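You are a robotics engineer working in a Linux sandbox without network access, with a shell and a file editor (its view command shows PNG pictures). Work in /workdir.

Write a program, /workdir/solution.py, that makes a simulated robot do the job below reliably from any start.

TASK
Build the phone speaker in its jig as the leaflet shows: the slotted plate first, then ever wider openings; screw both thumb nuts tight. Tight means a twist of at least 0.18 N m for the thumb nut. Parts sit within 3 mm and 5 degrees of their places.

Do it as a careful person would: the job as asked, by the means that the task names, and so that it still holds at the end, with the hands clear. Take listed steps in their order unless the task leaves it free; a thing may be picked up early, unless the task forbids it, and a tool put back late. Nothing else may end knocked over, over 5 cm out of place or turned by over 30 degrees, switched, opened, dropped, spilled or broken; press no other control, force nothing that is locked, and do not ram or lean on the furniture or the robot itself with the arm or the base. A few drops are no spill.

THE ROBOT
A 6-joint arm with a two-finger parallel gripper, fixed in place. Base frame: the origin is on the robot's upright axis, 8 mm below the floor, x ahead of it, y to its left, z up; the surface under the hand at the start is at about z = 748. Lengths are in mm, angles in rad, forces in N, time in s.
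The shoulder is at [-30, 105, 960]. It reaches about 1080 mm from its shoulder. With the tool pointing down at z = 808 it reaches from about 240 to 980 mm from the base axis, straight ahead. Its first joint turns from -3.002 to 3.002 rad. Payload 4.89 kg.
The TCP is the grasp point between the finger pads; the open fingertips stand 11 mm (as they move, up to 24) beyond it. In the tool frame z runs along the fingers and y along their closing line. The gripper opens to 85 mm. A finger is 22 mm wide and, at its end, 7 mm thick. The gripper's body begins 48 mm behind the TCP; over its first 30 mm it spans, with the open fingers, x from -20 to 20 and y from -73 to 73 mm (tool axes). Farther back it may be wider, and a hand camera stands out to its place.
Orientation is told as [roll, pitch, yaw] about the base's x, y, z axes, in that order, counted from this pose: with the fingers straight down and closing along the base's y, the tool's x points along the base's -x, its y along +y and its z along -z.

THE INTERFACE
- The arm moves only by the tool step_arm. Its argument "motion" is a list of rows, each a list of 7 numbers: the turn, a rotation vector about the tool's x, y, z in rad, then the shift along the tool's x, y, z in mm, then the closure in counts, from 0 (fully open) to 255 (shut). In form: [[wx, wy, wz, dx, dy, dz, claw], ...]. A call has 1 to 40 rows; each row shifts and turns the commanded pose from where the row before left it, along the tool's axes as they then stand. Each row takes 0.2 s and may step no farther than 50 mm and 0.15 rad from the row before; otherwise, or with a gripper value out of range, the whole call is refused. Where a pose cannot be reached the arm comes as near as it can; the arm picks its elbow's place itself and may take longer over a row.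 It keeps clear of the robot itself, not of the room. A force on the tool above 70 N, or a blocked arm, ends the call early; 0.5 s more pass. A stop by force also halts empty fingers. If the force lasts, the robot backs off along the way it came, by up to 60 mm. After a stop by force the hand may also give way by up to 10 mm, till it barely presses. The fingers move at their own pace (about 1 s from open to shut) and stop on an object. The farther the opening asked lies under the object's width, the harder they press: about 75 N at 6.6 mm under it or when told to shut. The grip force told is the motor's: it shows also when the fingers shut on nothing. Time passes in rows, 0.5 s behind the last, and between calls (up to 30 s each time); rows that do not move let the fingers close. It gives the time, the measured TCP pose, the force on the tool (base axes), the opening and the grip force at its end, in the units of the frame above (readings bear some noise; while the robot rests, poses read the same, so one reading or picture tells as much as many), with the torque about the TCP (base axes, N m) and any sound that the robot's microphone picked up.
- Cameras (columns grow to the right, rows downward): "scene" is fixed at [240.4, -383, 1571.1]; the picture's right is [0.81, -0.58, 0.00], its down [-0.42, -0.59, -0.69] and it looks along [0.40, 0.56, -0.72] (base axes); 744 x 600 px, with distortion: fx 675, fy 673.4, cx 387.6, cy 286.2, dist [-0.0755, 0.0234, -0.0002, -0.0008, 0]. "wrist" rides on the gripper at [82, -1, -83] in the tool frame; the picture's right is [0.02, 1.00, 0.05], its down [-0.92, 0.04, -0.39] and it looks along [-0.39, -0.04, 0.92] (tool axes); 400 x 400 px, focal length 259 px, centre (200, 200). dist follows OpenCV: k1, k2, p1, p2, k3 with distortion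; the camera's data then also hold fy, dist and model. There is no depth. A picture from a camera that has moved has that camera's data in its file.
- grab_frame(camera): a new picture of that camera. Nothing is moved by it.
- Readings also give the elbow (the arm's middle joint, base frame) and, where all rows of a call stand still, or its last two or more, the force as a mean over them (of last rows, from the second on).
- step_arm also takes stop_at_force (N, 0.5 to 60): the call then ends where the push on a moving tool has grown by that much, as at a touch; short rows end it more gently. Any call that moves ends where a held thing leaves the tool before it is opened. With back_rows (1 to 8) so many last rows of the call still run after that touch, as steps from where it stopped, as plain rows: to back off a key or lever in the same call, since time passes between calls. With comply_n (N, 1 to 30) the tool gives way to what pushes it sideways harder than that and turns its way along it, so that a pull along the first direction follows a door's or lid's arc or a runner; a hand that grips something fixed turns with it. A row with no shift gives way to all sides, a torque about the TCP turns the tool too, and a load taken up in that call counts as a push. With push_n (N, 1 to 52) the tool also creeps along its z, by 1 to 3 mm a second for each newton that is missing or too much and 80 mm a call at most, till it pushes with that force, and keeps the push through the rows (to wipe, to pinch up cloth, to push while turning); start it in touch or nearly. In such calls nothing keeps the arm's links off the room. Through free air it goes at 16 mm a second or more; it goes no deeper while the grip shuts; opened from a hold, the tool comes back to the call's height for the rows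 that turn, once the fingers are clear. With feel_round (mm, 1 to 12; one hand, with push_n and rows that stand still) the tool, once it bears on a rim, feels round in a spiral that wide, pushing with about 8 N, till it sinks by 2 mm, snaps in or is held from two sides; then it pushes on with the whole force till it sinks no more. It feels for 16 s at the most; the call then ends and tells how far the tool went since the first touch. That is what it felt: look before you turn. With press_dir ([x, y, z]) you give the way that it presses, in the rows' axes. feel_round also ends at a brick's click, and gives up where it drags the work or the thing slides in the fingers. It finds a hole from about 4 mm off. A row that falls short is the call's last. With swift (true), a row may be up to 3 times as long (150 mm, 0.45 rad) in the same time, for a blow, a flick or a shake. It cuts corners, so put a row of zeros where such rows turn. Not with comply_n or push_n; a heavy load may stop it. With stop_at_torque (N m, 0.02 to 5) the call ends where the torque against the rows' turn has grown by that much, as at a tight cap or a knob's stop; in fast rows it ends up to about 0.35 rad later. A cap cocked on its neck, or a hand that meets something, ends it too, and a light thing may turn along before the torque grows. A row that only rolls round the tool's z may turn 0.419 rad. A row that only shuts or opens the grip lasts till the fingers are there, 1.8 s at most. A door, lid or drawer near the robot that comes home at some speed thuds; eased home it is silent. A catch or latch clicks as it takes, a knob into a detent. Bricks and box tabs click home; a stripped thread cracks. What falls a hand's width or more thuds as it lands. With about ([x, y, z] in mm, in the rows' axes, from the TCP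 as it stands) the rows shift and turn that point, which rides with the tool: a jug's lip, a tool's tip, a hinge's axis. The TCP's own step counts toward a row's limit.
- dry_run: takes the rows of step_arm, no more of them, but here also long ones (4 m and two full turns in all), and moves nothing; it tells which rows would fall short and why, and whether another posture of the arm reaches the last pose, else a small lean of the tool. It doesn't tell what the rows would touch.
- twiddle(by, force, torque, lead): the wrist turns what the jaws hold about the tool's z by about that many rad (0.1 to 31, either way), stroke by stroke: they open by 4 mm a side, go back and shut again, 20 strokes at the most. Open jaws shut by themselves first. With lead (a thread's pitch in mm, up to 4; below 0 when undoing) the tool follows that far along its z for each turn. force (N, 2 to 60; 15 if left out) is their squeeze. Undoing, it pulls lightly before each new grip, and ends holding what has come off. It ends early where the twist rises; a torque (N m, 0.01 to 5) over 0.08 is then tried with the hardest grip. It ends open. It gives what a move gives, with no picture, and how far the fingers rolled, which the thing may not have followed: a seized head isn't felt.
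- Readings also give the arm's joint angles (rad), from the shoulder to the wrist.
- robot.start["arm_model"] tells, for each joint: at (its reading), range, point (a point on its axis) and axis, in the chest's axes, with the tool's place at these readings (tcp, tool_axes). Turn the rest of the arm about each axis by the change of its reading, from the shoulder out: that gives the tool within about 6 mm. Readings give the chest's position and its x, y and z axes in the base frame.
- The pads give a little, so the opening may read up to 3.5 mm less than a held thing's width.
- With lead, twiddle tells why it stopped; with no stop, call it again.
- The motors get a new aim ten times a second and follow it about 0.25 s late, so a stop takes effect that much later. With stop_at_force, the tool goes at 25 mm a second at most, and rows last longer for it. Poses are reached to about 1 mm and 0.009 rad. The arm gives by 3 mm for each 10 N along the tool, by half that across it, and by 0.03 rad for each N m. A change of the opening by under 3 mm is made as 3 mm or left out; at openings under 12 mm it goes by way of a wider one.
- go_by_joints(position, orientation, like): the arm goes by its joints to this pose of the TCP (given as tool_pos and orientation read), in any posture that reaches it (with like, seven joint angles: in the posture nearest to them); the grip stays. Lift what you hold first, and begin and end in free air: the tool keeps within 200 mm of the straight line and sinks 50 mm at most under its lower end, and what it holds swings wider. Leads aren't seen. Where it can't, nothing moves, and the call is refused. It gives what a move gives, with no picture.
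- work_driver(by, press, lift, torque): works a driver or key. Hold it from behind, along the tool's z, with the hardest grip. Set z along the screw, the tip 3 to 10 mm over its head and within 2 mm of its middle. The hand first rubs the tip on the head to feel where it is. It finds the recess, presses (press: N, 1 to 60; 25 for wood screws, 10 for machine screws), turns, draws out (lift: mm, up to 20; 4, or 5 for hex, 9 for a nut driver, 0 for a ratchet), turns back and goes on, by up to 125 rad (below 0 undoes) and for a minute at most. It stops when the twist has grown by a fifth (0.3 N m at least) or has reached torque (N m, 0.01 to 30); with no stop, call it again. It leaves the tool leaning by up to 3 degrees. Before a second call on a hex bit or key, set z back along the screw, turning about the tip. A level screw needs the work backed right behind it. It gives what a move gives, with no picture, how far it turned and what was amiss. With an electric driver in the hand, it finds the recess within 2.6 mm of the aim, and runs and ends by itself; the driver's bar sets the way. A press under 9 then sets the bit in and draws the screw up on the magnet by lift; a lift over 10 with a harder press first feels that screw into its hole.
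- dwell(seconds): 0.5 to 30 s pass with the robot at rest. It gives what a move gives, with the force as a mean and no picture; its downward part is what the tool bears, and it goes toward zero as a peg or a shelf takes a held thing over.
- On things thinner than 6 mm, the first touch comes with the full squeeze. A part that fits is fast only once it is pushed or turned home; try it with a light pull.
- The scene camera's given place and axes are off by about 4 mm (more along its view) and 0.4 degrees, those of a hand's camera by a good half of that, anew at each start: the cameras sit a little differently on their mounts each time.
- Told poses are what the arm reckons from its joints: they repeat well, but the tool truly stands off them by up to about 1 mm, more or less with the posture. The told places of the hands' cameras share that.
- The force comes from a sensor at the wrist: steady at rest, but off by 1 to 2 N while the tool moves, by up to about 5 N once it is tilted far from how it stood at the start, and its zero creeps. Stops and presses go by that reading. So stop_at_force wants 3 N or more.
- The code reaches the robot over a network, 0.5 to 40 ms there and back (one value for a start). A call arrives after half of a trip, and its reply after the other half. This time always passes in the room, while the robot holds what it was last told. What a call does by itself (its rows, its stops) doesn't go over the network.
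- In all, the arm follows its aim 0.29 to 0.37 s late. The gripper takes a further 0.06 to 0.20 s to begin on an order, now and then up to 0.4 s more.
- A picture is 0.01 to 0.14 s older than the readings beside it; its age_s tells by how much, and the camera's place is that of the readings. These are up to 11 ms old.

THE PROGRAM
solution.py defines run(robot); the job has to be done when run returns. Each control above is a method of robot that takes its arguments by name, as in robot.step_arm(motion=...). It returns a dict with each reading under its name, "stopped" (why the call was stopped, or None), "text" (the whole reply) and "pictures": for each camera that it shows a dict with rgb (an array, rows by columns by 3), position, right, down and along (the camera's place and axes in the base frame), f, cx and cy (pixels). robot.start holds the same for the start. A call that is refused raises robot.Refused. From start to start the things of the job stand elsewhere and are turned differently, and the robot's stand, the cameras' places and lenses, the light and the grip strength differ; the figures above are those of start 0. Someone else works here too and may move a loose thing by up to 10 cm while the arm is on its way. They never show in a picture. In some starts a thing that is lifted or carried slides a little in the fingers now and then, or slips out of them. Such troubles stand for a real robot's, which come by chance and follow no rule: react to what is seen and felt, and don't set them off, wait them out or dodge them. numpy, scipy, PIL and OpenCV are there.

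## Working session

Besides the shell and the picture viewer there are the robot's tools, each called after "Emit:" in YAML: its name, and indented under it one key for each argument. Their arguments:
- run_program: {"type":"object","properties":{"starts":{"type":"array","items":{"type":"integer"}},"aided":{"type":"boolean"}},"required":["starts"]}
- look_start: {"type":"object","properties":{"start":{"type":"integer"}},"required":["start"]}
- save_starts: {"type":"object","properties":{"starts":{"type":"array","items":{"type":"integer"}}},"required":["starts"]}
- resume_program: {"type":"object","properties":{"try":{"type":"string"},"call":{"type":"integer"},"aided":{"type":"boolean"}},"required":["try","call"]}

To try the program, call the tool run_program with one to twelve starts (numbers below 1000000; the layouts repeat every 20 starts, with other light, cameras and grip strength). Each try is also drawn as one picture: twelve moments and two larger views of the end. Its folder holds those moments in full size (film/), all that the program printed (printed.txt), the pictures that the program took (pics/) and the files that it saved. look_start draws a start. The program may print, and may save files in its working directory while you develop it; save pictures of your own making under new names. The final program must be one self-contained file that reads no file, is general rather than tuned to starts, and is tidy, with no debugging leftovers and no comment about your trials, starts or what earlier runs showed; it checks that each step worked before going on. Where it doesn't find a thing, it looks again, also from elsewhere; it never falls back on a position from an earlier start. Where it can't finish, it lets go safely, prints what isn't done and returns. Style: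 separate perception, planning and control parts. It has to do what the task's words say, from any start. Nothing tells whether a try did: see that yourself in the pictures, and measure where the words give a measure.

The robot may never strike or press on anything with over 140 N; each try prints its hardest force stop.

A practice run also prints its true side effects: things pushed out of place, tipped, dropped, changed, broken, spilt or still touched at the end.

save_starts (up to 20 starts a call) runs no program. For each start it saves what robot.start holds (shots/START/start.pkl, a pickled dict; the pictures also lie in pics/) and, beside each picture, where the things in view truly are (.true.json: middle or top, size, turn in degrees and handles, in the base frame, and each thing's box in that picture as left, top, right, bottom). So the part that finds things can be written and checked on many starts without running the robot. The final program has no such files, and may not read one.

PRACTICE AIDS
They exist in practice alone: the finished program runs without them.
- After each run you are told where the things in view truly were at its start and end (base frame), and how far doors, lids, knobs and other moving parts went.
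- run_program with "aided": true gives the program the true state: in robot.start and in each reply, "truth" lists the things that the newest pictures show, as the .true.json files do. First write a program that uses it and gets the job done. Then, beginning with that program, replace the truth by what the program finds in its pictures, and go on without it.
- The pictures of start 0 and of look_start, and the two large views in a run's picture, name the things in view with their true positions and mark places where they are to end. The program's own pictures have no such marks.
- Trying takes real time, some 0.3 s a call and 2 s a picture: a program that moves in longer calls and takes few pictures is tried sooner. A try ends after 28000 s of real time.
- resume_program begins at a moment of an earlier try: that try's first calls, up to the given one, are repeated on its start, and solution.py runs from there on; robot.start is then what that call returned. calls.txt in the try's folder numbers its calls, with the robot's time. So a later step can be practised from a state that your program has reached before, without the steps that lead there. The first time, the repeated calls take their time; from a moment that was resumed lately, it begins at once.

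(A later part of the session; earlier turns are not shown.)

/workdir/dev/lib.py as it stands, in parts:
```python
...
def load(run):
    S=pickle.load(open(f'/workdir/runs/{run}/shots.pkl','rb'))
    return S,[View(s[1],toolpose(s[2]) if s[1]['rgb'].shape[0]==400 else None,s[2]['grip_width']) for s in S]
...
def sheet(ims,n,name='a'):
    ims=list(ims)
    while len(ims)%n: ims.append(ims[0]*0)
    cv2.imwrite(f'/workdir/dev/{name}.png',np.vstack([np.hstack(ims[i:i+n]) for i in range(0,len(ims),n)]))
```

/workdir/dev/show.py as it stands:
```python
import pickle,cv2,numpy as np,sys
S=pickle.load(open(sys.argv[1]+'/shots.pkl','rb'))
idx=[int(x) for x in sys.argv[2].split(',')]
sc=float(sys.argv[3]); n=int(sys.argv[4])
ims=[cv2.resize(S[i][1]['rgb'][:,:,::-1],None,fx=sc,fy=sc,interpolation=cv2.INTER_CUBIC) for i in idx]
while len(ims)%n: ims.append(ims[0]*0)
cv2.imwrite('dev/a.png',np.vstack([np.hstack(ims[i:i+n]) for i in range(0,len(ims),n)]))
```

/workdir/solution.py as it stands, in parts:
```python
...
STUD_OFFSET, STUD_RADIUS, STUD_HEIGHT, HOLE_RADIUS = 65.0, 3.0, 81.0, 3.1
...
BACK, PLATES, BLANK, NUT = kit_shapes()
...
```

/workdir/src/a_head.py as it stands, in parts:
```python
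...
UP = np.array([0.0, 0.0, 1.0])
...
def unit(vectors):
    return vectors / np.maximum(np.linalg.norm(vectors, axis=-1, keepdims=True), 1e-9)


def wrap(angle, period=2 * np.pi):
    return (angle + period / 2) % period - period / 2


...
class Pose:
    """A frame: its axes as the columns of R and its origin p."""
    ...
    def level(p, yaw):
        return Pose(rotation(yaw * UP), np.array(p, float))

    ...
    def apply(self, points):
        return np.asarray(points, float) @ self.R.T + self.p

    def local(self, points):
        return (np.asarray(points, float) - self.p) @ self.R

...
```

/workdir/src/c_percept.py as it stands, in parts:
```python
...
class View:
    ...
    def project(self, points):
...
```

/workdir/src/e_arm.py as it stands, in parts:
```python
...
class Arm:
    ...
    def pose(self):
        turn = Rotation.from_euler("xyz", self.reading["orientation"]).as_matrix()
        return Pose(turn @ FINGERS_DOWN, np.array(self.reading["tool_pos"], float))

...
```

```bash
cd /workdir; ls runs/005_start7 runs/005_start7/film runs/; grep -n "NUT\|nut on\|twid\|in hand" runs/005_start7/log.txt | tail -20 | cut -c1-420; cat shots/0/pics/000_scene.true.json | head -c 3500
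```

```text
runs/:
002_start7
003_start7
004_start0
004_start1
004_start13
004_start15
004_start18
004_start3
004_start4
004_start5
005_start7

runs/005_start7:
calls.txt
film
film.png
log.txt
pics
printed.txt
shots.pkl
solution.py

runs/005_start7/film:
00_0s.png
01_27s.png
02_45s.png
03_71s.png
04_100s.png
05_120s.png
06_155s.png
07_185s.png
08_230s.png
09_293s.png
10_374s.png
11_540s.png
233:expected in hand [ 0.3   0.27 13.13] rv[-0.3  0.1] yaw 0.02
236:in hand [-0.02  0.48 13.4 ] rv[-0.37  0.22] yaw 0.04 0.8511904761904763
265:expected in hand [-0.38  0.32 13.6 ] rv[-0.03  0.02] yaw 0.06
268:in hand [ 0.09 -0.19 14.13] rv[-0.1  -0.34] yaw -0.04 0.7878777740604439
300:expected in hand [-0.05 -0.1  13.18] rv[0.17 0.19] yaw -0.22
303:in hand [-0.19  0.19 13.43] rv[0.08 0.26] yaw -0.09 0.8309523809523809
327:NUT [585.47 438.   776.18] rv[0. 0.] yaw 12.00 1.0
333:expected in hand [-0.43  0.41 17.92] rv[ 0.   -0.11] yaw 179.97
336:in hand [-1.76  0.37 19.83] rv[ 0.   -0.11] yaw 179.97 1.0
344:nut on False [-66.84  -0.05  91.81] rv[-0.11 -0.17] yaw 90.52
346:  #230 t374.1 twid0 {'by': 31,'lead': 1.0,'torque': 0.25} p[586.8,154.4,884.3] o[0.007,-0.002,0.552] F[-1.4,-0.1,0.8] T[0.01,-0.18,0.01] w0.0 g67.4 mean force: [-1.29,-0.31,0.69] | fingers rolled: 5.934 | strokes: 3 | stopped: the grip shut on nothing
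349:  #232 t376.3 twid0 {'by': 31,'lead': 1.0,'torque': 0.25} p[586.8,154.4,884.3] o[0.007,-0.002,0.552] F[-1.2,-0.1,0.7] T[0.01,-0.15,0.01] w0.0 g67.5 mean force: [-1.25,-0.32,0.7] | fingers rolled: 0.0 | strokes: 0 | stopped: the jaws are shut,and hold nothing
352:  #234 t378.4 twid0 {'by': 31,'lead': 1.0,'torque': 0.25} p[586.8,154.5,884.3] o[0.007,-0.002,0.552] F[-1.1,-0.3,0.8] T[0.04,-0.13,0.0] w0.0 g67.1 mean force: [-1.29,-0.29,0.67] | fingers rolled: 0.0 | strokes: 0 | stopped: the jaws are shut,and hold nothing
361:NUT [ 694.4  -239.06  775.85] rv[-0.  0.] yaw 12.00 0.9916666666666667
367:expected in hand [ 0.21 -0.48 17.86] rv[ 0.23 -0.29] yaw 179.92
370:in hand [-0.68  0.3  19.56] rv[ 0.23 -0.29] yaw 179.92 0.9696969696969697
380:nut on False [67.1   0.7  89.28] rv[ 0.23 -0.  ] yaw 90.29
382:  #254 t469.0 twid0 {'by': 31,'lead': 1.0,'torque': 0.25} p[615.5,24.1,885.8] o[0.002,0.007,-2.763] F[-0.1,-0.2,0.9] T[0.02,0.0,-0.02] w36.8 g0.0 mean force: [-0.24,-0.2,1.08] | fingers rolled: 18.675 | strokes: 7
385:  #256 t536.4 twid0 {'by': 31,'lead': 1.0,'torque': 0.25} p[616.0,23.1,886.7] o[0.005,0.005,-2.143] F[-2.8,0.6,5.1] T[-0.08,0.07,-0.01] w0.0 g66.0 stops so far: 1,the hardest at 97 N | stopped: the force on the tool passed its limit at 97 N (the readings are from after the stop); the commanded pose is now the measured one | fingers rolled: 14.783 | strokes: 6
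388:  #258 t538.5 twid0 {'by': 31,'lead': 1.0,'torque': 0.25} p[616.1,23.1,886.8] o[0.005,0.007,-2.14] F[-0.5,0.0,1.1] T[0.0,-0.01,0.0] w0.0 g66.4 mean force: [-0.7,0.21,1.32] | stops so far: 1,the hardest at 97 N | fingers rolled: 0.0 | strokes: 0 | stopped: the jaws are shut,and hold nothing
{"time_s": 0.0, "things": [{"name": "phone slot plate", "centre": [744.0, 349.0, 780.0], "size": [157.0, 55.0, 12.0], "yaw": -74.0, "tilt": 0, "foot_top_z": [774.0, 786.0], "box": [337, 206, 423, 261]}, {"name": "horn plate", "centre": [846.0, -62.0, 777.0], "size": [157.0, 55.0, 9.0], "yaw": -68.0, "tilt": 4, "foot_top_z": [767.0, 787.0], "box": [538, 324, 650, 390]}, {"name": "horn plate", "centre": [554.0, 290.0, 776.0], "size": [157.0, 55.0, 9.0], "yaw": 139.0, "tilt": 4, "foot_top_z": [767.0, 786.0], "box": [254, 284, 355, 315]}, {"name": "horn plate", "centre": [637.0, -73.0, 778.0], "size": [157.0, 55.0, 9.0], "yaw": -56.0, "tilt": 0, "foot_top_z": [774.0, 783.0], "box": [434, 397, 555, 466]}, {"name": "horn plate", "centre": [740.0, -66.0, 778.0], "size": [157.0, 55.0, 9.0], "yaw": -76.0, "tilt": 0, "foot_top_z": [774.0, 783.0], "box": [490, 351, 601, 435]}, {"name": "horn plate", "centre": [655.0, 343.0, 778.0], "size": [157.0, 55.0, 9.0], "yaw": -73.0, "tilt": 0, "foot_top_z": [774.0, 783.0], "box": [296, 227, 384, 285]}, {"name": "horn plate", "centre": [812.0, 161.0, 778.0], "size": [157.0, 55.0, 9.0], "yaw": -88.0, "tilt": 0, "foot_top_z": [774.0, 783.0], "box": [436, 245, 523, 314]}, {"name": "horn plate", "centre": [712.0, 142.0, 778.0], "size": [157.0, 55.0, 9.0], "yaw": -77.0, "tilt": 0, "foot_top_z": [774.0, 783.0], "box": [391, 278, 487, 348]}, {"name": "thumb nut", "centre": [591.0, 446.0, 774.0], "size": [25.0, 25.0, 14.0], "yaw": 56.0, "tilt": 0, "foot_top_z":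 [767.0, 781.0], "box": [270, 232, 284, 246]}, {"name": "thumb nut", "centre": [714.0, -204.0, 774.0], "size": [25.0, 25.0, 14.0], "yaw": 5.0, "tilt": 0, "foot_top_z": [767.0, 781.0], "box": [593, 460, 615, 481]}]}
```

View /workdir/start0/pics/000_scene.png

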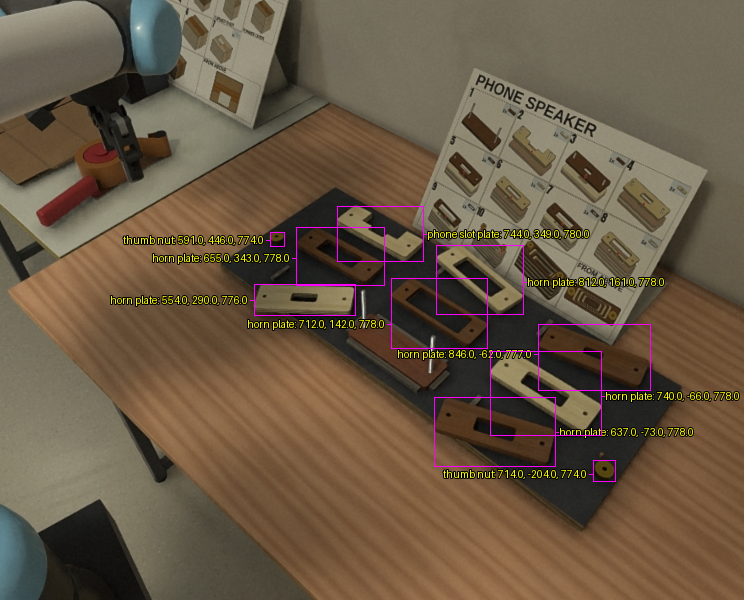

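```bash
cd /workdir; python dev/show.py runs/004_start0 0,1,2,3,4,5,6,7,8 1.25 3
```

```text
(no output)
```

View /workdir/dev/a.png

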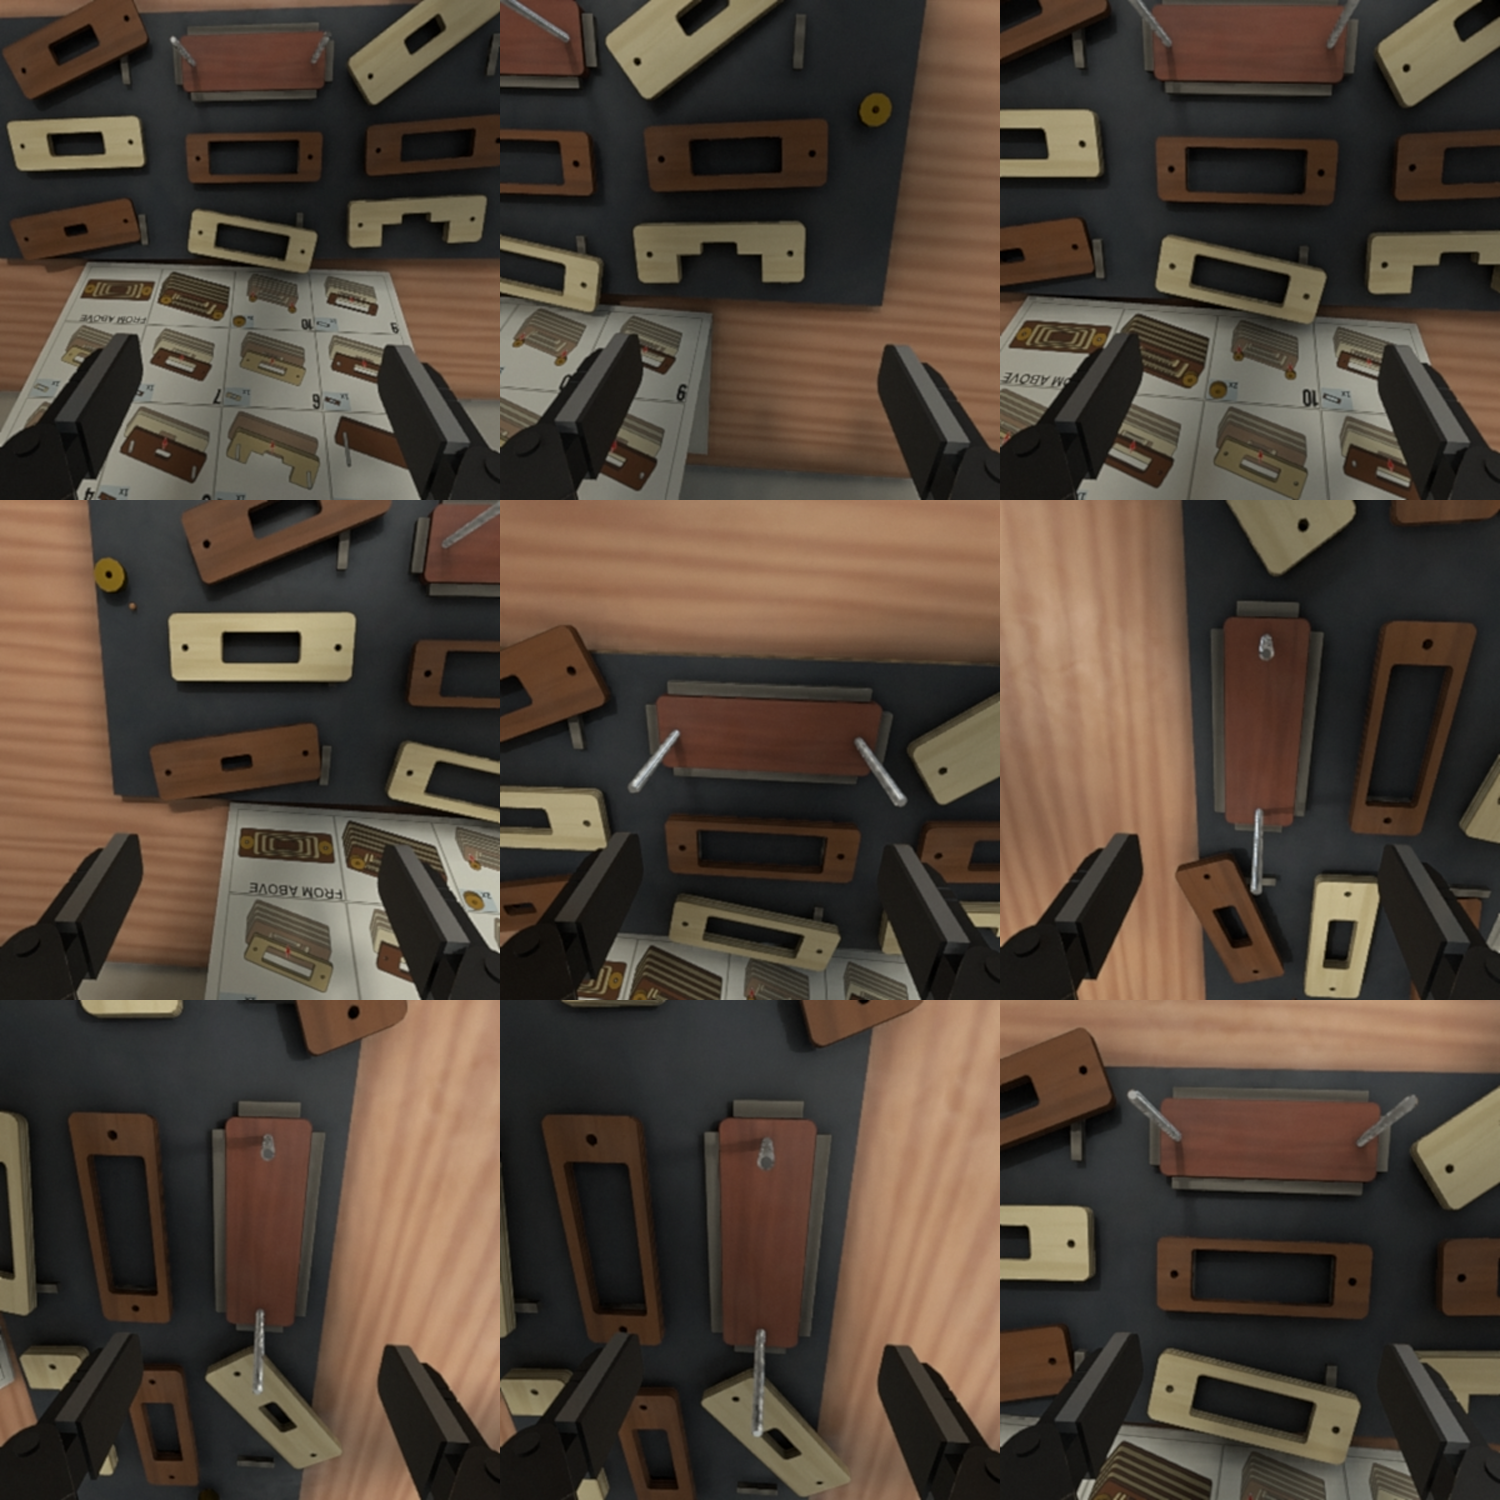

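```bash
cd /workdir; sed -n 355,383p runs/005_start7/log.txt | cut -c1-330; tail -12 runs/005_start7/calls.txt | cut -c1-200
```

```text
  #236 t379.8 step1  p[587.0,154.4,911.8] o[0.005,-0.005,0.552] F[-0.4,-0.6,-0.1] T[0.09,-0.04,-0.02] w45.1 g0.1 
  #237 shot 50 wrist
  #238 t384.2 step17  p[753.1,-226.9,815.6] o[0.002,0.002,0.207] F[-0.9,0.0,-0.3] T[0.01,-0.11,0.0] w40.0 g0.0 
  #239 shot 51 wrist
  #240 t385.3 step2  p[694.3,-238.9,810.7] o[0.002,-0.001,0.208] F[-1.0,-0.5,0.5] T[0.07,-0.12,-0.02] w40.0 g0.0 
  #241 shot 52 wrist
NUT [ 694.4  -239.06  775.85] rv[-0.  0.] yaw 12.00 0.9916666666666667
  #242 t386.7 step4 {'stop_at_force': 8} p[694.0,-239.9,794.6] o[0.002,0.002,0.208] F[-0.9,-0.1,0.5] T[0.01,-0.12,0.01] w40.0 g0.0 
   settle [ 0.4   0.84 -1.25] [-1.54 -2.37  1.44]
  #243 t387.5 step1  p[694.5,-238.6,793.4] o[0.002,0.002,0.208] F[-0.9,0.0,0.7] T[0.01,-0.11,0.01] w40.0 g0.0 
   settle [-0.1  -0.46 -0.05] [-1.54 -2.37  1.44]
  #244 t389.5 step1  p[694.4,-238.5,793.7] o[-0.004,-0.005,0.208] F[-1.2,-0.4,0.8] T[0.06,-0.15,0.01] w25.2 g48.8 mean force: [-1.25,-0.35,0.86]
expected in hand [ 0.21 -0.48 17.86] rv[ 0.23 -0.29] yaw 179.92
  #245 t393.6 step13  p[615.4,23.2,897.6] o[-0.007,-0.009,0.208] F[0.1,0.0,0.6] T[0.01,0.03,0.0] w25.2 g49.1 
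  #246 shot 53 wrist
in hand [-0.68  0.3  19.56] rv[ 0.23 -0.29] yaw 179.92 0.9696969696969697
  #247 t394.4 step1  p[614.6,22.5,898.3] o[-0.007,-0.009,0.208] F[-0.2,0.5,-0.4] T[-0.06,-0.02,-0.02] w25.2 g49.1 
   settle [ 0.04  0.94 -0.08] [2.11 4.53 0.02]
  #248 t395.2 step1  p[613.9,22.8,898.9] o[-0.002,-0.003,0.208] F[-0.3,0.4,0.2] T[-0.05,-0.03,-0.02] w25.2 g49.3 
   settle [ 0.74  0.64 -0.68] [-1.54 -2.37 -0.01]
  #249 t396.0 step1  p[614.5,23.7,898.7] o[0.0,-0.001,0.208] F[-0.4,0.0,0.5] T[-0.01,-0.04,-0.01] w25.2 g49.2 
   settle [ 0.14 -0.26 -0.48] [-3.09 -4.74 -0.01]
  #250 t397.2 step3  p[614.5,23.7,898.7] o[0.0,-0.001,0.208] F[-0.3,0.0,0.4] T[0.0,-0.04,0.0] w25.2 g49.2 mean force: [-0.57,-0.04,0.32]
  #251 t401.1 step15 {'stop_at_force': 5} p[615.5,23.2,885.3] o[0.0,-0.001,0.206] F[-0.2,-0.1,0.9] T[0.04,-0.03,-0.02] w25.2 g47.0 stopped in row 15: the force on the tool changed by as much as was asked; the commanded pose now lies on the row's line,as far along as the tool got
  #252 t402.3 step3  p[615.4,23.2,885.3] o[0.0,-0.005,0.206] F[-0.3,-0.6,0.3] T[0.19,0.05,-0.02] w25.2 g47.1 mean force: [-0.51,-0.41,0.58]
nut on False [67.1   0.7  89.28] rv[ 0.23 -0.  ] yaw 90.29
  #253 shot 54 wrist
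  #254 t469.0 twid0 {'by': 31,'lead': 1.0,'torque': 0.25} p[615.5,24.1,885.8] o[0.002,0.007,-2.763] F[-0.1,-0.2,0.9] T[0.02,0.0,-0.02] w36.8 g0.0 mean force: [-0.24,-0.2,1.08] | fingers rolled: 18.675 | strokes: 7
None ['stopped', 'text', 't', 'tool_pos', 'orientation', 'force', 'mean force', 'torque', 'grip_width', 'grip_force', 'joint angles', 'elbow', 'chest position', 'chest axes', 'fingers rolled', 'strokes', 'truth', 'pictures']
250 397.2 s step_arm
251 401.1 s step_arm
252 402.3 s step_arm
253 402.3 s grab_frame
254 469.0 s twiddle
255 469.0 s grab_frame
256 536.4 s twiddle
257 536.4 s grab_frame
258 538.5 s twiddle
259 538.6 s grab_frame
260 540.0 s step_arm
261 540.0 s grab_frame
```

```bash
cd /workdir; python dev/show.py runs/005_start7 43,44,45,46,51,52,53,54,55 1.25 3; cp dev/a.png dev/b.png
```

```text
(no output)
```

View /workdir/dev/b.png

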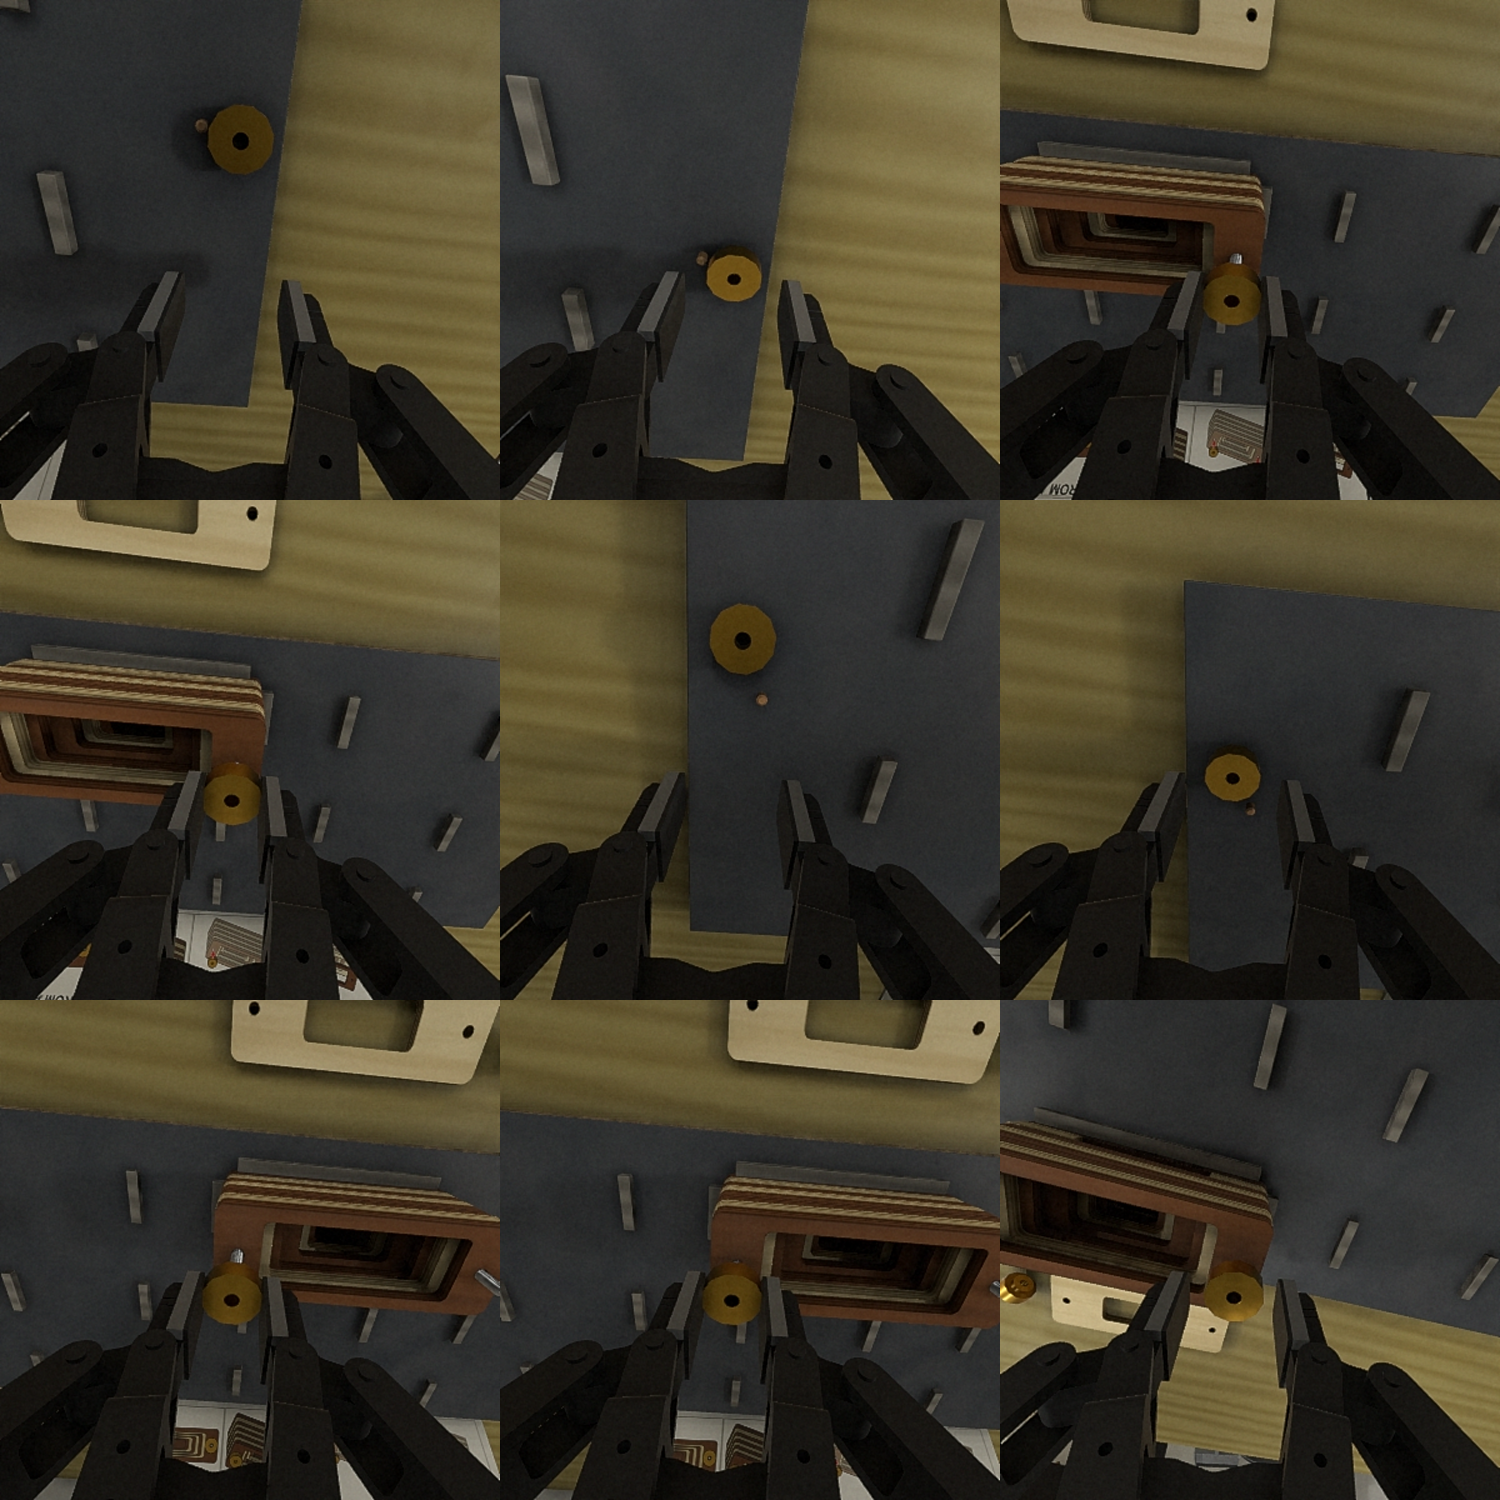

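Emit:
save_starts:
  starts: [20,21,22,23,24,25,26,27,28,29,30,31,32,33,34,35,36,37,38,39]

```text
shots/20: start.pkl, pics/000_scene.true.json, pics/000_wrist.true.json
shots/21: start.pkl, pics/000_scene.true.json, pics/000_wrist.true.json
shots/22: start.pkl, pics/000_scene.true.json, pics/000_wrist.true.json
shots/23: start.pkl, pics/000_scene.true.json, pics/000_wrist.true.json
shots/24: start.pkl, pics/000_scene.true.json, pics/000_wrist.true.json
shots/25: start.pkl, pics/000_scene.true.json, pics/000_wrist.true.json
shots/26: start.pkl, pics/000_scene.true.json, pics/000_wrist.true.json
shots/27: start.pkl, pics/000_scene.true.json, pics/000_wrist.true.json
shots/28: start.pkl, pics/000_scene.true.json, pics/000_wrist.true.json
shots/29: start.pkl, pics/000_scene.true.json, pics/000_wrist.true.json
shots/30: start.pkl, pics/000_scene.true.json, pics/000_wrist.true.json
shots/31: start.pkl, pics/000_scene.true.json, pics/000_wrist.true.json
shots/32: start.pkl, pics/000_scene.true.json, pics/000_wrist.true.json
shots/33: start.pkl, pics/000_scene.true.json, pics/000_wrist.true.json
shots/34: start.pkl, pics/000_scene.true.json, pics/000_wrist.true.json
shots/35: start.pkl, pics/000_scene.true.json, pics/000_wrist.true.json
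shots/36: start.pkl, pics/000_scene.true.json, pics/000_wrist.true.json
shots/37: start.pkl, pics/000_scene.true.json, pics/000_wrist.true.json
shots/38: start.pkl, pics/000_scene.true.json, pics/000_wrist.true.json
shots/39: start.pkl, pics/000_scene.true.json, pics/000_wrist.true.json
```

Emit:
save_starts:
  starts: [40,41,42,43,44,45,46,47,48,49,50,51,52,53,54,55,56,57,58,59]

```text
shots/40: start.pkl, pics/000_scene.true.json, pics/000_wrist.true.json
shots/41: start.pkl, pics/000_scene.true.json, pics/000_wrist.true.json
shots/42: start.pkl, pics/000_scene.true.json, pics/000_wrist.true.json
shots/43: start.pkl, pics/000_scene.true.json, pics/000_wrist.true.json
shots/44: start.pkl, pics/000_scene.true.json, pics/000_wrist.true.json
shots/45: start.pkl, pics/000_scene.true.json, pics/000_wrist.true.json
shots/46: start.pkl, pics/000_scene.true.json, pics/000_wrist.true.json
shots/47: start.pkl, pics/000_scene.true.json, pics/000_wrist.true.json
shots/48: start.pkl, pics/000_scene.true.json, pics/000_wrist.true.json
shots/49: start.pkl, pics/000_scene.true.json, pics/000_wrist.true.json
shots/50: start.pkl, pics/000_scene.true.json, pics/000_wrist.true.json
shots/51: start.pkl, pics/000_scene.true.json, pics/000_wrist.true.json
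shots/52: start.pkl, pics/000_scene.true.json, pics/000_wrist.true.json
shots/53: start.pkl, pics/000_scene.true.json, pics/000_wrist.true.json
shots/54: start.pkl, pics/000_scene.true.json, pics/000_wrist.true.json
shots/55: start.pkl, pics/000_scene.true.json, pics/000_wrist.true.json
shots/56: start.pkl, pics/000_scene.true.json, pics/000_wrist.true.json
shots/57: start.pkl, pics/000_scene.true.json, pics/000_wrist.true.json
shots/58: start.pkl, pics/000_scene.true.json, pics/000_wrist.true.json
shots/59: start.pkl, pics/000_scene.true.json, pics/000_wrist.true.json
```

```bash
cd /workdir/dev; cat > a.py <<'E'
from lib import *
def T(s): return json.load(open(f'../shots/{s}/pics/000_scene.true.json'))['things']
for s in (0,20,40,7,27,47):
    print(s,[(t['name'][:6],t['centre'],t['size'][0],t['yaw'],t['tilt']) for t in T(s)][:3],[(t['centre'],t['tilt']) for t in T(s) if 'nut' in t['name']])
print(set(t['tilt'] for s in range(60) for t in T(s) if 'nut' in t['name']), sorted(set(t['tilt'] for s in range(60) for t in T(s))), set(t['name'] for s in range(60) for t in T(s)))
print([len(T(s)) for s in range(60)])
print([T(s)[1]['size'][0] for s in range(60)])
print([T(s)[-1]['foot_top_z'][0] for s in range(60)])
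E
python a.py
```

```text
0 [('phone ', [744.0, 349.0, 780.0], 157.0, -74.0, 0), ('horn p', [846.0, -62.0, 777.0], 157.0, -68.0, 4), ('horn p', [554.0, 290.0, 776.0], 157.0, 139.0, 4)] [([591.0, 446.0, 774.0], 0), ([714.0, -204.0, 774.0], 0)]
20 [('phone ', [744.0, 349.0, 780.0], 157.0, -74.0, 0), ('horn p', [846.0, -62.0, 777.0], 157.0, -68.0, 4), ('horn p', [554.0, 290.0, 776.0], 157.0, 139.0, 4)] [([591.0, 446.0, 774.0], 0), ([714.0, -204.0, 774.0], 0)]
40 [('phone ', [744.0, 349.0, 780.0], 157.0, -74.0, 0), ('horn p', [846.0, -62.0, 777.0], 157.0, -68.0, 4), ('horn p', [554.0, 290.0, 776.0], 157.0, 139.0, 4)] [([591.0, 446.0, 774.0], 0), ([714.0, -204.0, 774.0], 0)]
7 [('phone ', [634.0, -107.0, 776.0], 160.0, 96.0, 0), ('horn p', [560.0, 288.0, 774.0], 160.0, 102.0, 0), ('horn p', [829.0, -82.0, 774.0], 160.0, 100.0, 0)] [([586.0, 438.0, 770.0], 0), ([695.0, -239.0, 770.0], 0)]
27 [('phone ', [633.0, -108.0, 776.0], 160.0, 96.0, 0), ('horn p', [560.0, 288.0, 774.0], 160.0, 102.0, 0), ('horn p', [829.0, -82.0, 774.0], 160.0, 100.0, 0)] [([586.0, 438.0, 770.0], 0), ([695.0, -240.0, 770.0], 0)]
47 [('phone ', [634.0, -107.0, 776.0], 160.0, 96.0, 0), ('horn p', [560.0, 288.0, 774.0], 160.0, 102.0, 0), ('horn p', [829.0, -82.0, 774.0], 160.0, 100.0, 0)] [([586.0, 438.0, 770.0], 0), ([695.0, -239.0, 770.0], 0)]
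{0} [0, 1, 3, 4, 7] {'speaker back', 'red tape gun', 'grey project board', 'speaker leaflet', 'phone slot plate', 'thumb nut', 'horn plate'}
[10, 13, 11, 9, 12, 12, 12, 12, 13, 10, 12, 13, 10, 12, 12, 12, 11, 12, 12, 12, 12, 12, 12, 12, 11, 12, 10, 10, 12, 11, 13, 13, 12, 10, 10, 10, 11, 12, 13, 12, 10, 10, 11, 10, 12, 11, 10, 12, 12, 11, 11, 10, 13, 12, 10, 12, 10, 12, 12, 10]
[157.0, 156.0, 157.0, 150.0, 158.0, 152.0, 158.0, 160.0, 156.0, 149.0, 149.0, 148.0, 157.0, 154.0, 155.0, 157.0, 150.0, 158.0, 156.0, 154.0, 157.0, 156.0, 157.0, 150.0, 158.0, 152.0, 158.0, 160.0, 156.0, 149.0, 149.0, 148.0, 157.0, 154.0, 155.0, 157.0, 150.0, 158.0, 156.0, 154.0, 157.0, 156.0, 157.0, 150.0, 158.0, 152.0, 158.0, 160.0, 156.0, 149.0, 149.0, 148.0, 157.0, 154.0, 155.0, 157.0, 150.0, 158.0, 156.0, 154.0]
[767.0, 750.0, 730.0, 749.0, 736.0, 742.0, 733.0, 743.0, 749.0, 752.0, 738.0, 738.0, 765.0, 732.0, 742.0, 737.0, 768.0, 748.0, 735.0, 737.0, 748.0, 750.0, 730.0, 731.0, 755.0, 742.0, 752.0, 763.0, 749.0, 752.0, 738.0, 738.0, 746.0, 751.0, 760.0, 756.0, 768.0, 748.0, 735.0, 737.0, 767.0, 769.0, 749.0, 749.0, 736.0, 761.0, 752.0, 743.0, 749.0, 752.0, 756.0, 756.0, 746.0, 732.0, 760.0, 737.0, 768.0, 748.0, 735.0, 756.0]
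```

```bash
cd /workdir/dev; cat > a.py <<'E'
from lib import *
def T(s): return json.load(open(f'../shots/{s}/pics/000_scene.true.json'))['things']
def rect(t,n=40):
    P=Pose.level(t['centre'],np.radians(t['yaw'])); return P,np.array(t['size'][:2])/2
def sd(P,h,pts):
    q=abs(P.local(pts)[...,:2])-h+6; return np.linalg.norm(np.maximum(q,0),axis=-1)+np.minimum(q.max(-1),0)-6
for s in range(20):
    al=[t for k in (0,20,40) for t in T(s+k)]
    pl=max(([t for t in T(s+k) if 'plate' in t['name']] for k in (0,20,40)),key=len)
    b=[t for t in al if 'back' in t['name']][:1]; lf=[t for t in al if 'leafl' in t['name']][:1]
    out=[];mn=99
    for i,t in enumerate(pl):
        P,h=rect(t); others=[rect(o) for o in pl[i+1:]+b]
        if not others: continue
        edge=P.apply(BLANK.points[BLANK.section==0]*t['size'][0]/160); mn=min(mn,min(sd(*o,edge).min() for o in others))
        g=[min(sd(*o,P.apply([[x,sg*h[1],0] for x in (-11,0,11)])).min() for o in others) for sg in (-1,1)]
        out.append('/'.join(str(int(min(v,99))) for v in g))
    ex=''
    if b:
        J=Pose.level(b[0]['centre'],np.radians(b[0]['yaw'])); ex=f"ymax {max(J.local(t['centre'])[1] for t in pl):.0f} slot yaw {np.degrees(wrap(np.radians(pl[0]['yaw']-b[0]['yaw']))):.0f} nuts {[J.local(t['centre'])[:2].round().tolist() for t in T(s) if 'nut' in t['name']]}"
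        if lf: ex+=f" leaf {J.local(lf[0]['centre']).round()} {lf[0]['size']} {lf[0]['yaw']-b[0]['yaw']}"
    print(s,len(pl),'min',round(mn,1),' '.join(out),ex)
E
python a.py
```

```text
0 8 min 22.1 31/86 47/99 55/76 96/44 99/99 99/99 45/99 45/99 ymax 202 slot yaw 3 nuts [[-323.0, 51.0], [338.0, 25.0]]
1 8 min 13.6 61/21 83/28 99/99 50/99 63/99 99/99 38/93 99/99 ymax 201 slot yaw 167 nuts [[-320.0, 27.0], [295.0, 49.0]] leaf [-35. 350.  67.] [420.0, 193.0, 265.0] -1.0
2 8 min 18.3 38/93 28/48 99/99 67/99 28/83 99/99 99/99 44/99 ymax 194 slot yaw 5 nuts [[-310.0, 54.0], [314.0, 67.0]]
3 8 min 12.3 30/37 94/43 99/99 85/62 20/73 99/99 97/93 43/96 ymax 192 slot yaw 0 nuts [[-318.0, 35.0]]
4 8 min 18.7 37/92 99/61 20/75 81/26 99/99 74/19 99/83 44/99 ymax 202 slot yaw 22 nuts [[-312.0, 33.0], [328.0, 32.0]]
5 8 min 21.4 36/49 99/99 98/46 31/84 82/30 99/99 99/99 44/97 ymax 187 slot yaw -152 nuts [[-293.0, 42.0], [301.0, 28.0]]
6 8 min 15.2 28/55 99/99 53/99 89/36 89/35 99/99 96/47 99/99 ymax 197 slot yaw 168 nuts [[-325.0, 18.0], [338.0, 39.0]]
7 8 min 17.7 46/99 25/81 91/35 76/20 99/56 99/99 99/99 45/99 ymax 193 slot yaw 174 nuts [[-345.0, 56.0], [340.0, 22.0]]
8 8 min 16.1 95/58 27/81 48/95 92/37 99/99 88/35 99/99 44/99 ymax 201 slot yaw 13 nuts [[-322.0, 67.0], [306.0, 29.0]] leaf [  2. 333.  67.] [420.0, 193.0, 265.0] 0.0
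9 8 min 23.5 93/43 92/41 81/29 80/60 99/99 99/99 99/49 85/34 ymax 192 slot yaw -3 nuts [[-333.0, 34.0], [294.0, 62.0]]
10 8 min 17.0 95/46 40/45 18/42 99/99 49/95 99/99 99/99 99/99 ymax 190 slot yaw -162 nuts [[-291.0, 23.0], [320.0, 32.0]] leaf [ 16. 346.  71.] [420.0, 193.0, 265.0] -1.0
11 8 min 13.2 27/38 40/33 40/29 73/85 99/99 99/99 99/99 97/99 ymax 177 slot yaw 0 nuts [[-307.0, 29.0], [305.0, 31.0]] leaf [ 18. 339.  71.] [420.0, 193.0, 265.0] 0.0
12 8 min 12.3 50/99 83/28 17/72 99/54 78/26 99/99 99/99 31/86 ymax 198 slot yaw 10 nuts [[-324.0, 31.0], [341.0, 37.0]] leaf [ -2. 333.  67.] [420.0, 193.0, 265.0] 0.0
13 8 min 14.3 44/98 99/48 55/99 84/34 79/41 99/99 92/42 88/97 ymax 199 slot yaw 12 nuts [[-299.0, 56.0], [333.0, 25.0]]
14 8 min 12.7 42/95 36/89 91/42 84/30 17/71 99/99 99/99 44/98 ymax 184 slot yaw 177 nuts [[-307.0, 70.0], [317.0, 22.0]]
15 8 min 21.5 44/39 58/32 99/99 45/98 99/99 99/99 99/99 45/99 ymax 203 slot yaw -1 nuts [[-344.0, 53.0], [314.0, 25.0]]
16 8 min 13.9 47/35 81/29 24/75 99/99 29/79 99/99 99/99 43/95 ymax 176 slot yaw 0 nuts [[-334.0, 44.0], [302.0, 62.0]]
17 8 min 13.3 53/99 77/22 41/96 80/27 96/41 98/99 99/99 45/99 ymax 191 slot yaw 170 nuts [[-345.0, 36.0], [334.0, 25.0]]
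18 8 min 15.3 76/47 26/81 74/19 39/94 92/40 99/99 99/99 44/99 ymax 193 slot yaw 34 nuts [[-337.0, 32.0], [313.0, 63.0]] leaf [ 33. 341.  68.] [420.0, 193.0, 265.0] 1.0
19 8 min 13.3 45/32 45/31 31/34 96/99 99/91 99/99 99/99 89/84 ymax 193 slot yaw 9 nuts [[-302.0, 63.0], [338.0, 41.0]]
```

```bash
cd /workdir/dev; cat > a.py <<'E'
from lib import *
ims=[]
for s in (0,1,3,4,5,13,15,18):
    S,V=load(f'004_start{s}'); corr,P=pickle.load(open(f'cal{s}.pkl','rb'))
    b=P[-1]; sc=b.scale*156/160
    for v in V[4:10]:
        v.camera=v.told@corr
        for sd in (-1,1):
            tip=b.pose.apply([sd*STUD_OFFSET*sc,0,0])+UP*STUD_HEIGHT*sc
            if unit(v.camera.p-tip)[2]>0.97:
                u=v.project(tip); 
                c=cv2.getRectSubPix(v.image[:,:,::-1].astype('uint8'),(36,36),tuple(map(float,u))); ims.append(cv2.resize(c,None,fx=5,fy=5,interpolation=cv2.INTER_CUBIC))
S,V=load('005_start7')
for i in (9,13,17,21,25,29,33,37,42):
    v=V[i]; tip=np.array([614.6,23.2,857.]); u=v.project(tip)
    c=cv2.getRectSubPix(v.image[:,:,::-1].astype('uint8'),(36,36),tuple(map(float,u))); ims.append(cv2.resize(c,None,fx=5,fy=5,interpolation=cv2.INTER_CUBIC))
sheet(ims,8)
E
python a.py; grep -n "shot\|SEATED" ../runs/005_start7/log.txt | grep -B1 SEATED
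```

```text
84:  #66 shot 13 wrist
85:SEATED [ 1.63 -1.31  8.67] rv[0.21 0.52] yaw -0.04 0.925
--
119:  #88 shot 17 wrist
120:SEATED [ 1.   -0.39 17.78] rv[0.06 0.04] yaw -0.00 0.9121794871794873
--
154:  #110 shot 21 wrist
155:SEATED [ 0.92 -0.59 26.69] rv[-0.09  0.24] yaw -0.05 0.8782051282051283
--
189:  #132 shot 25 wrist
190:SEATED [ 0.01 -0.35 35.17] rv[0.4  0.63] yaw 0.11 0.8271883289124669
--
223:  #153 shot 29 wrist
224:SEATED [-0.78 -0.76 51.37] rv[21.27 -0.53] yaw 0.26 0.4788461538461539
--
252:  #171 shot 33 wrist
253:SEATED [ 0.27  0.53 45.17] rv[-0.09 -0.31] yaw -0.01 0.8327838827838827
--
287:  #193 shot 38 wrist
288:SEATED [ 0.15 -1.19 53.79] rv[-0.15  0.08] yaw -0.10 0.6787153322867608
--
321:  #214 shot 42 wrist
322:SEATED [ 0.29  0.13 62.11] rv[0.42 1.01] yaw 0.07 0.6480769230769231
```

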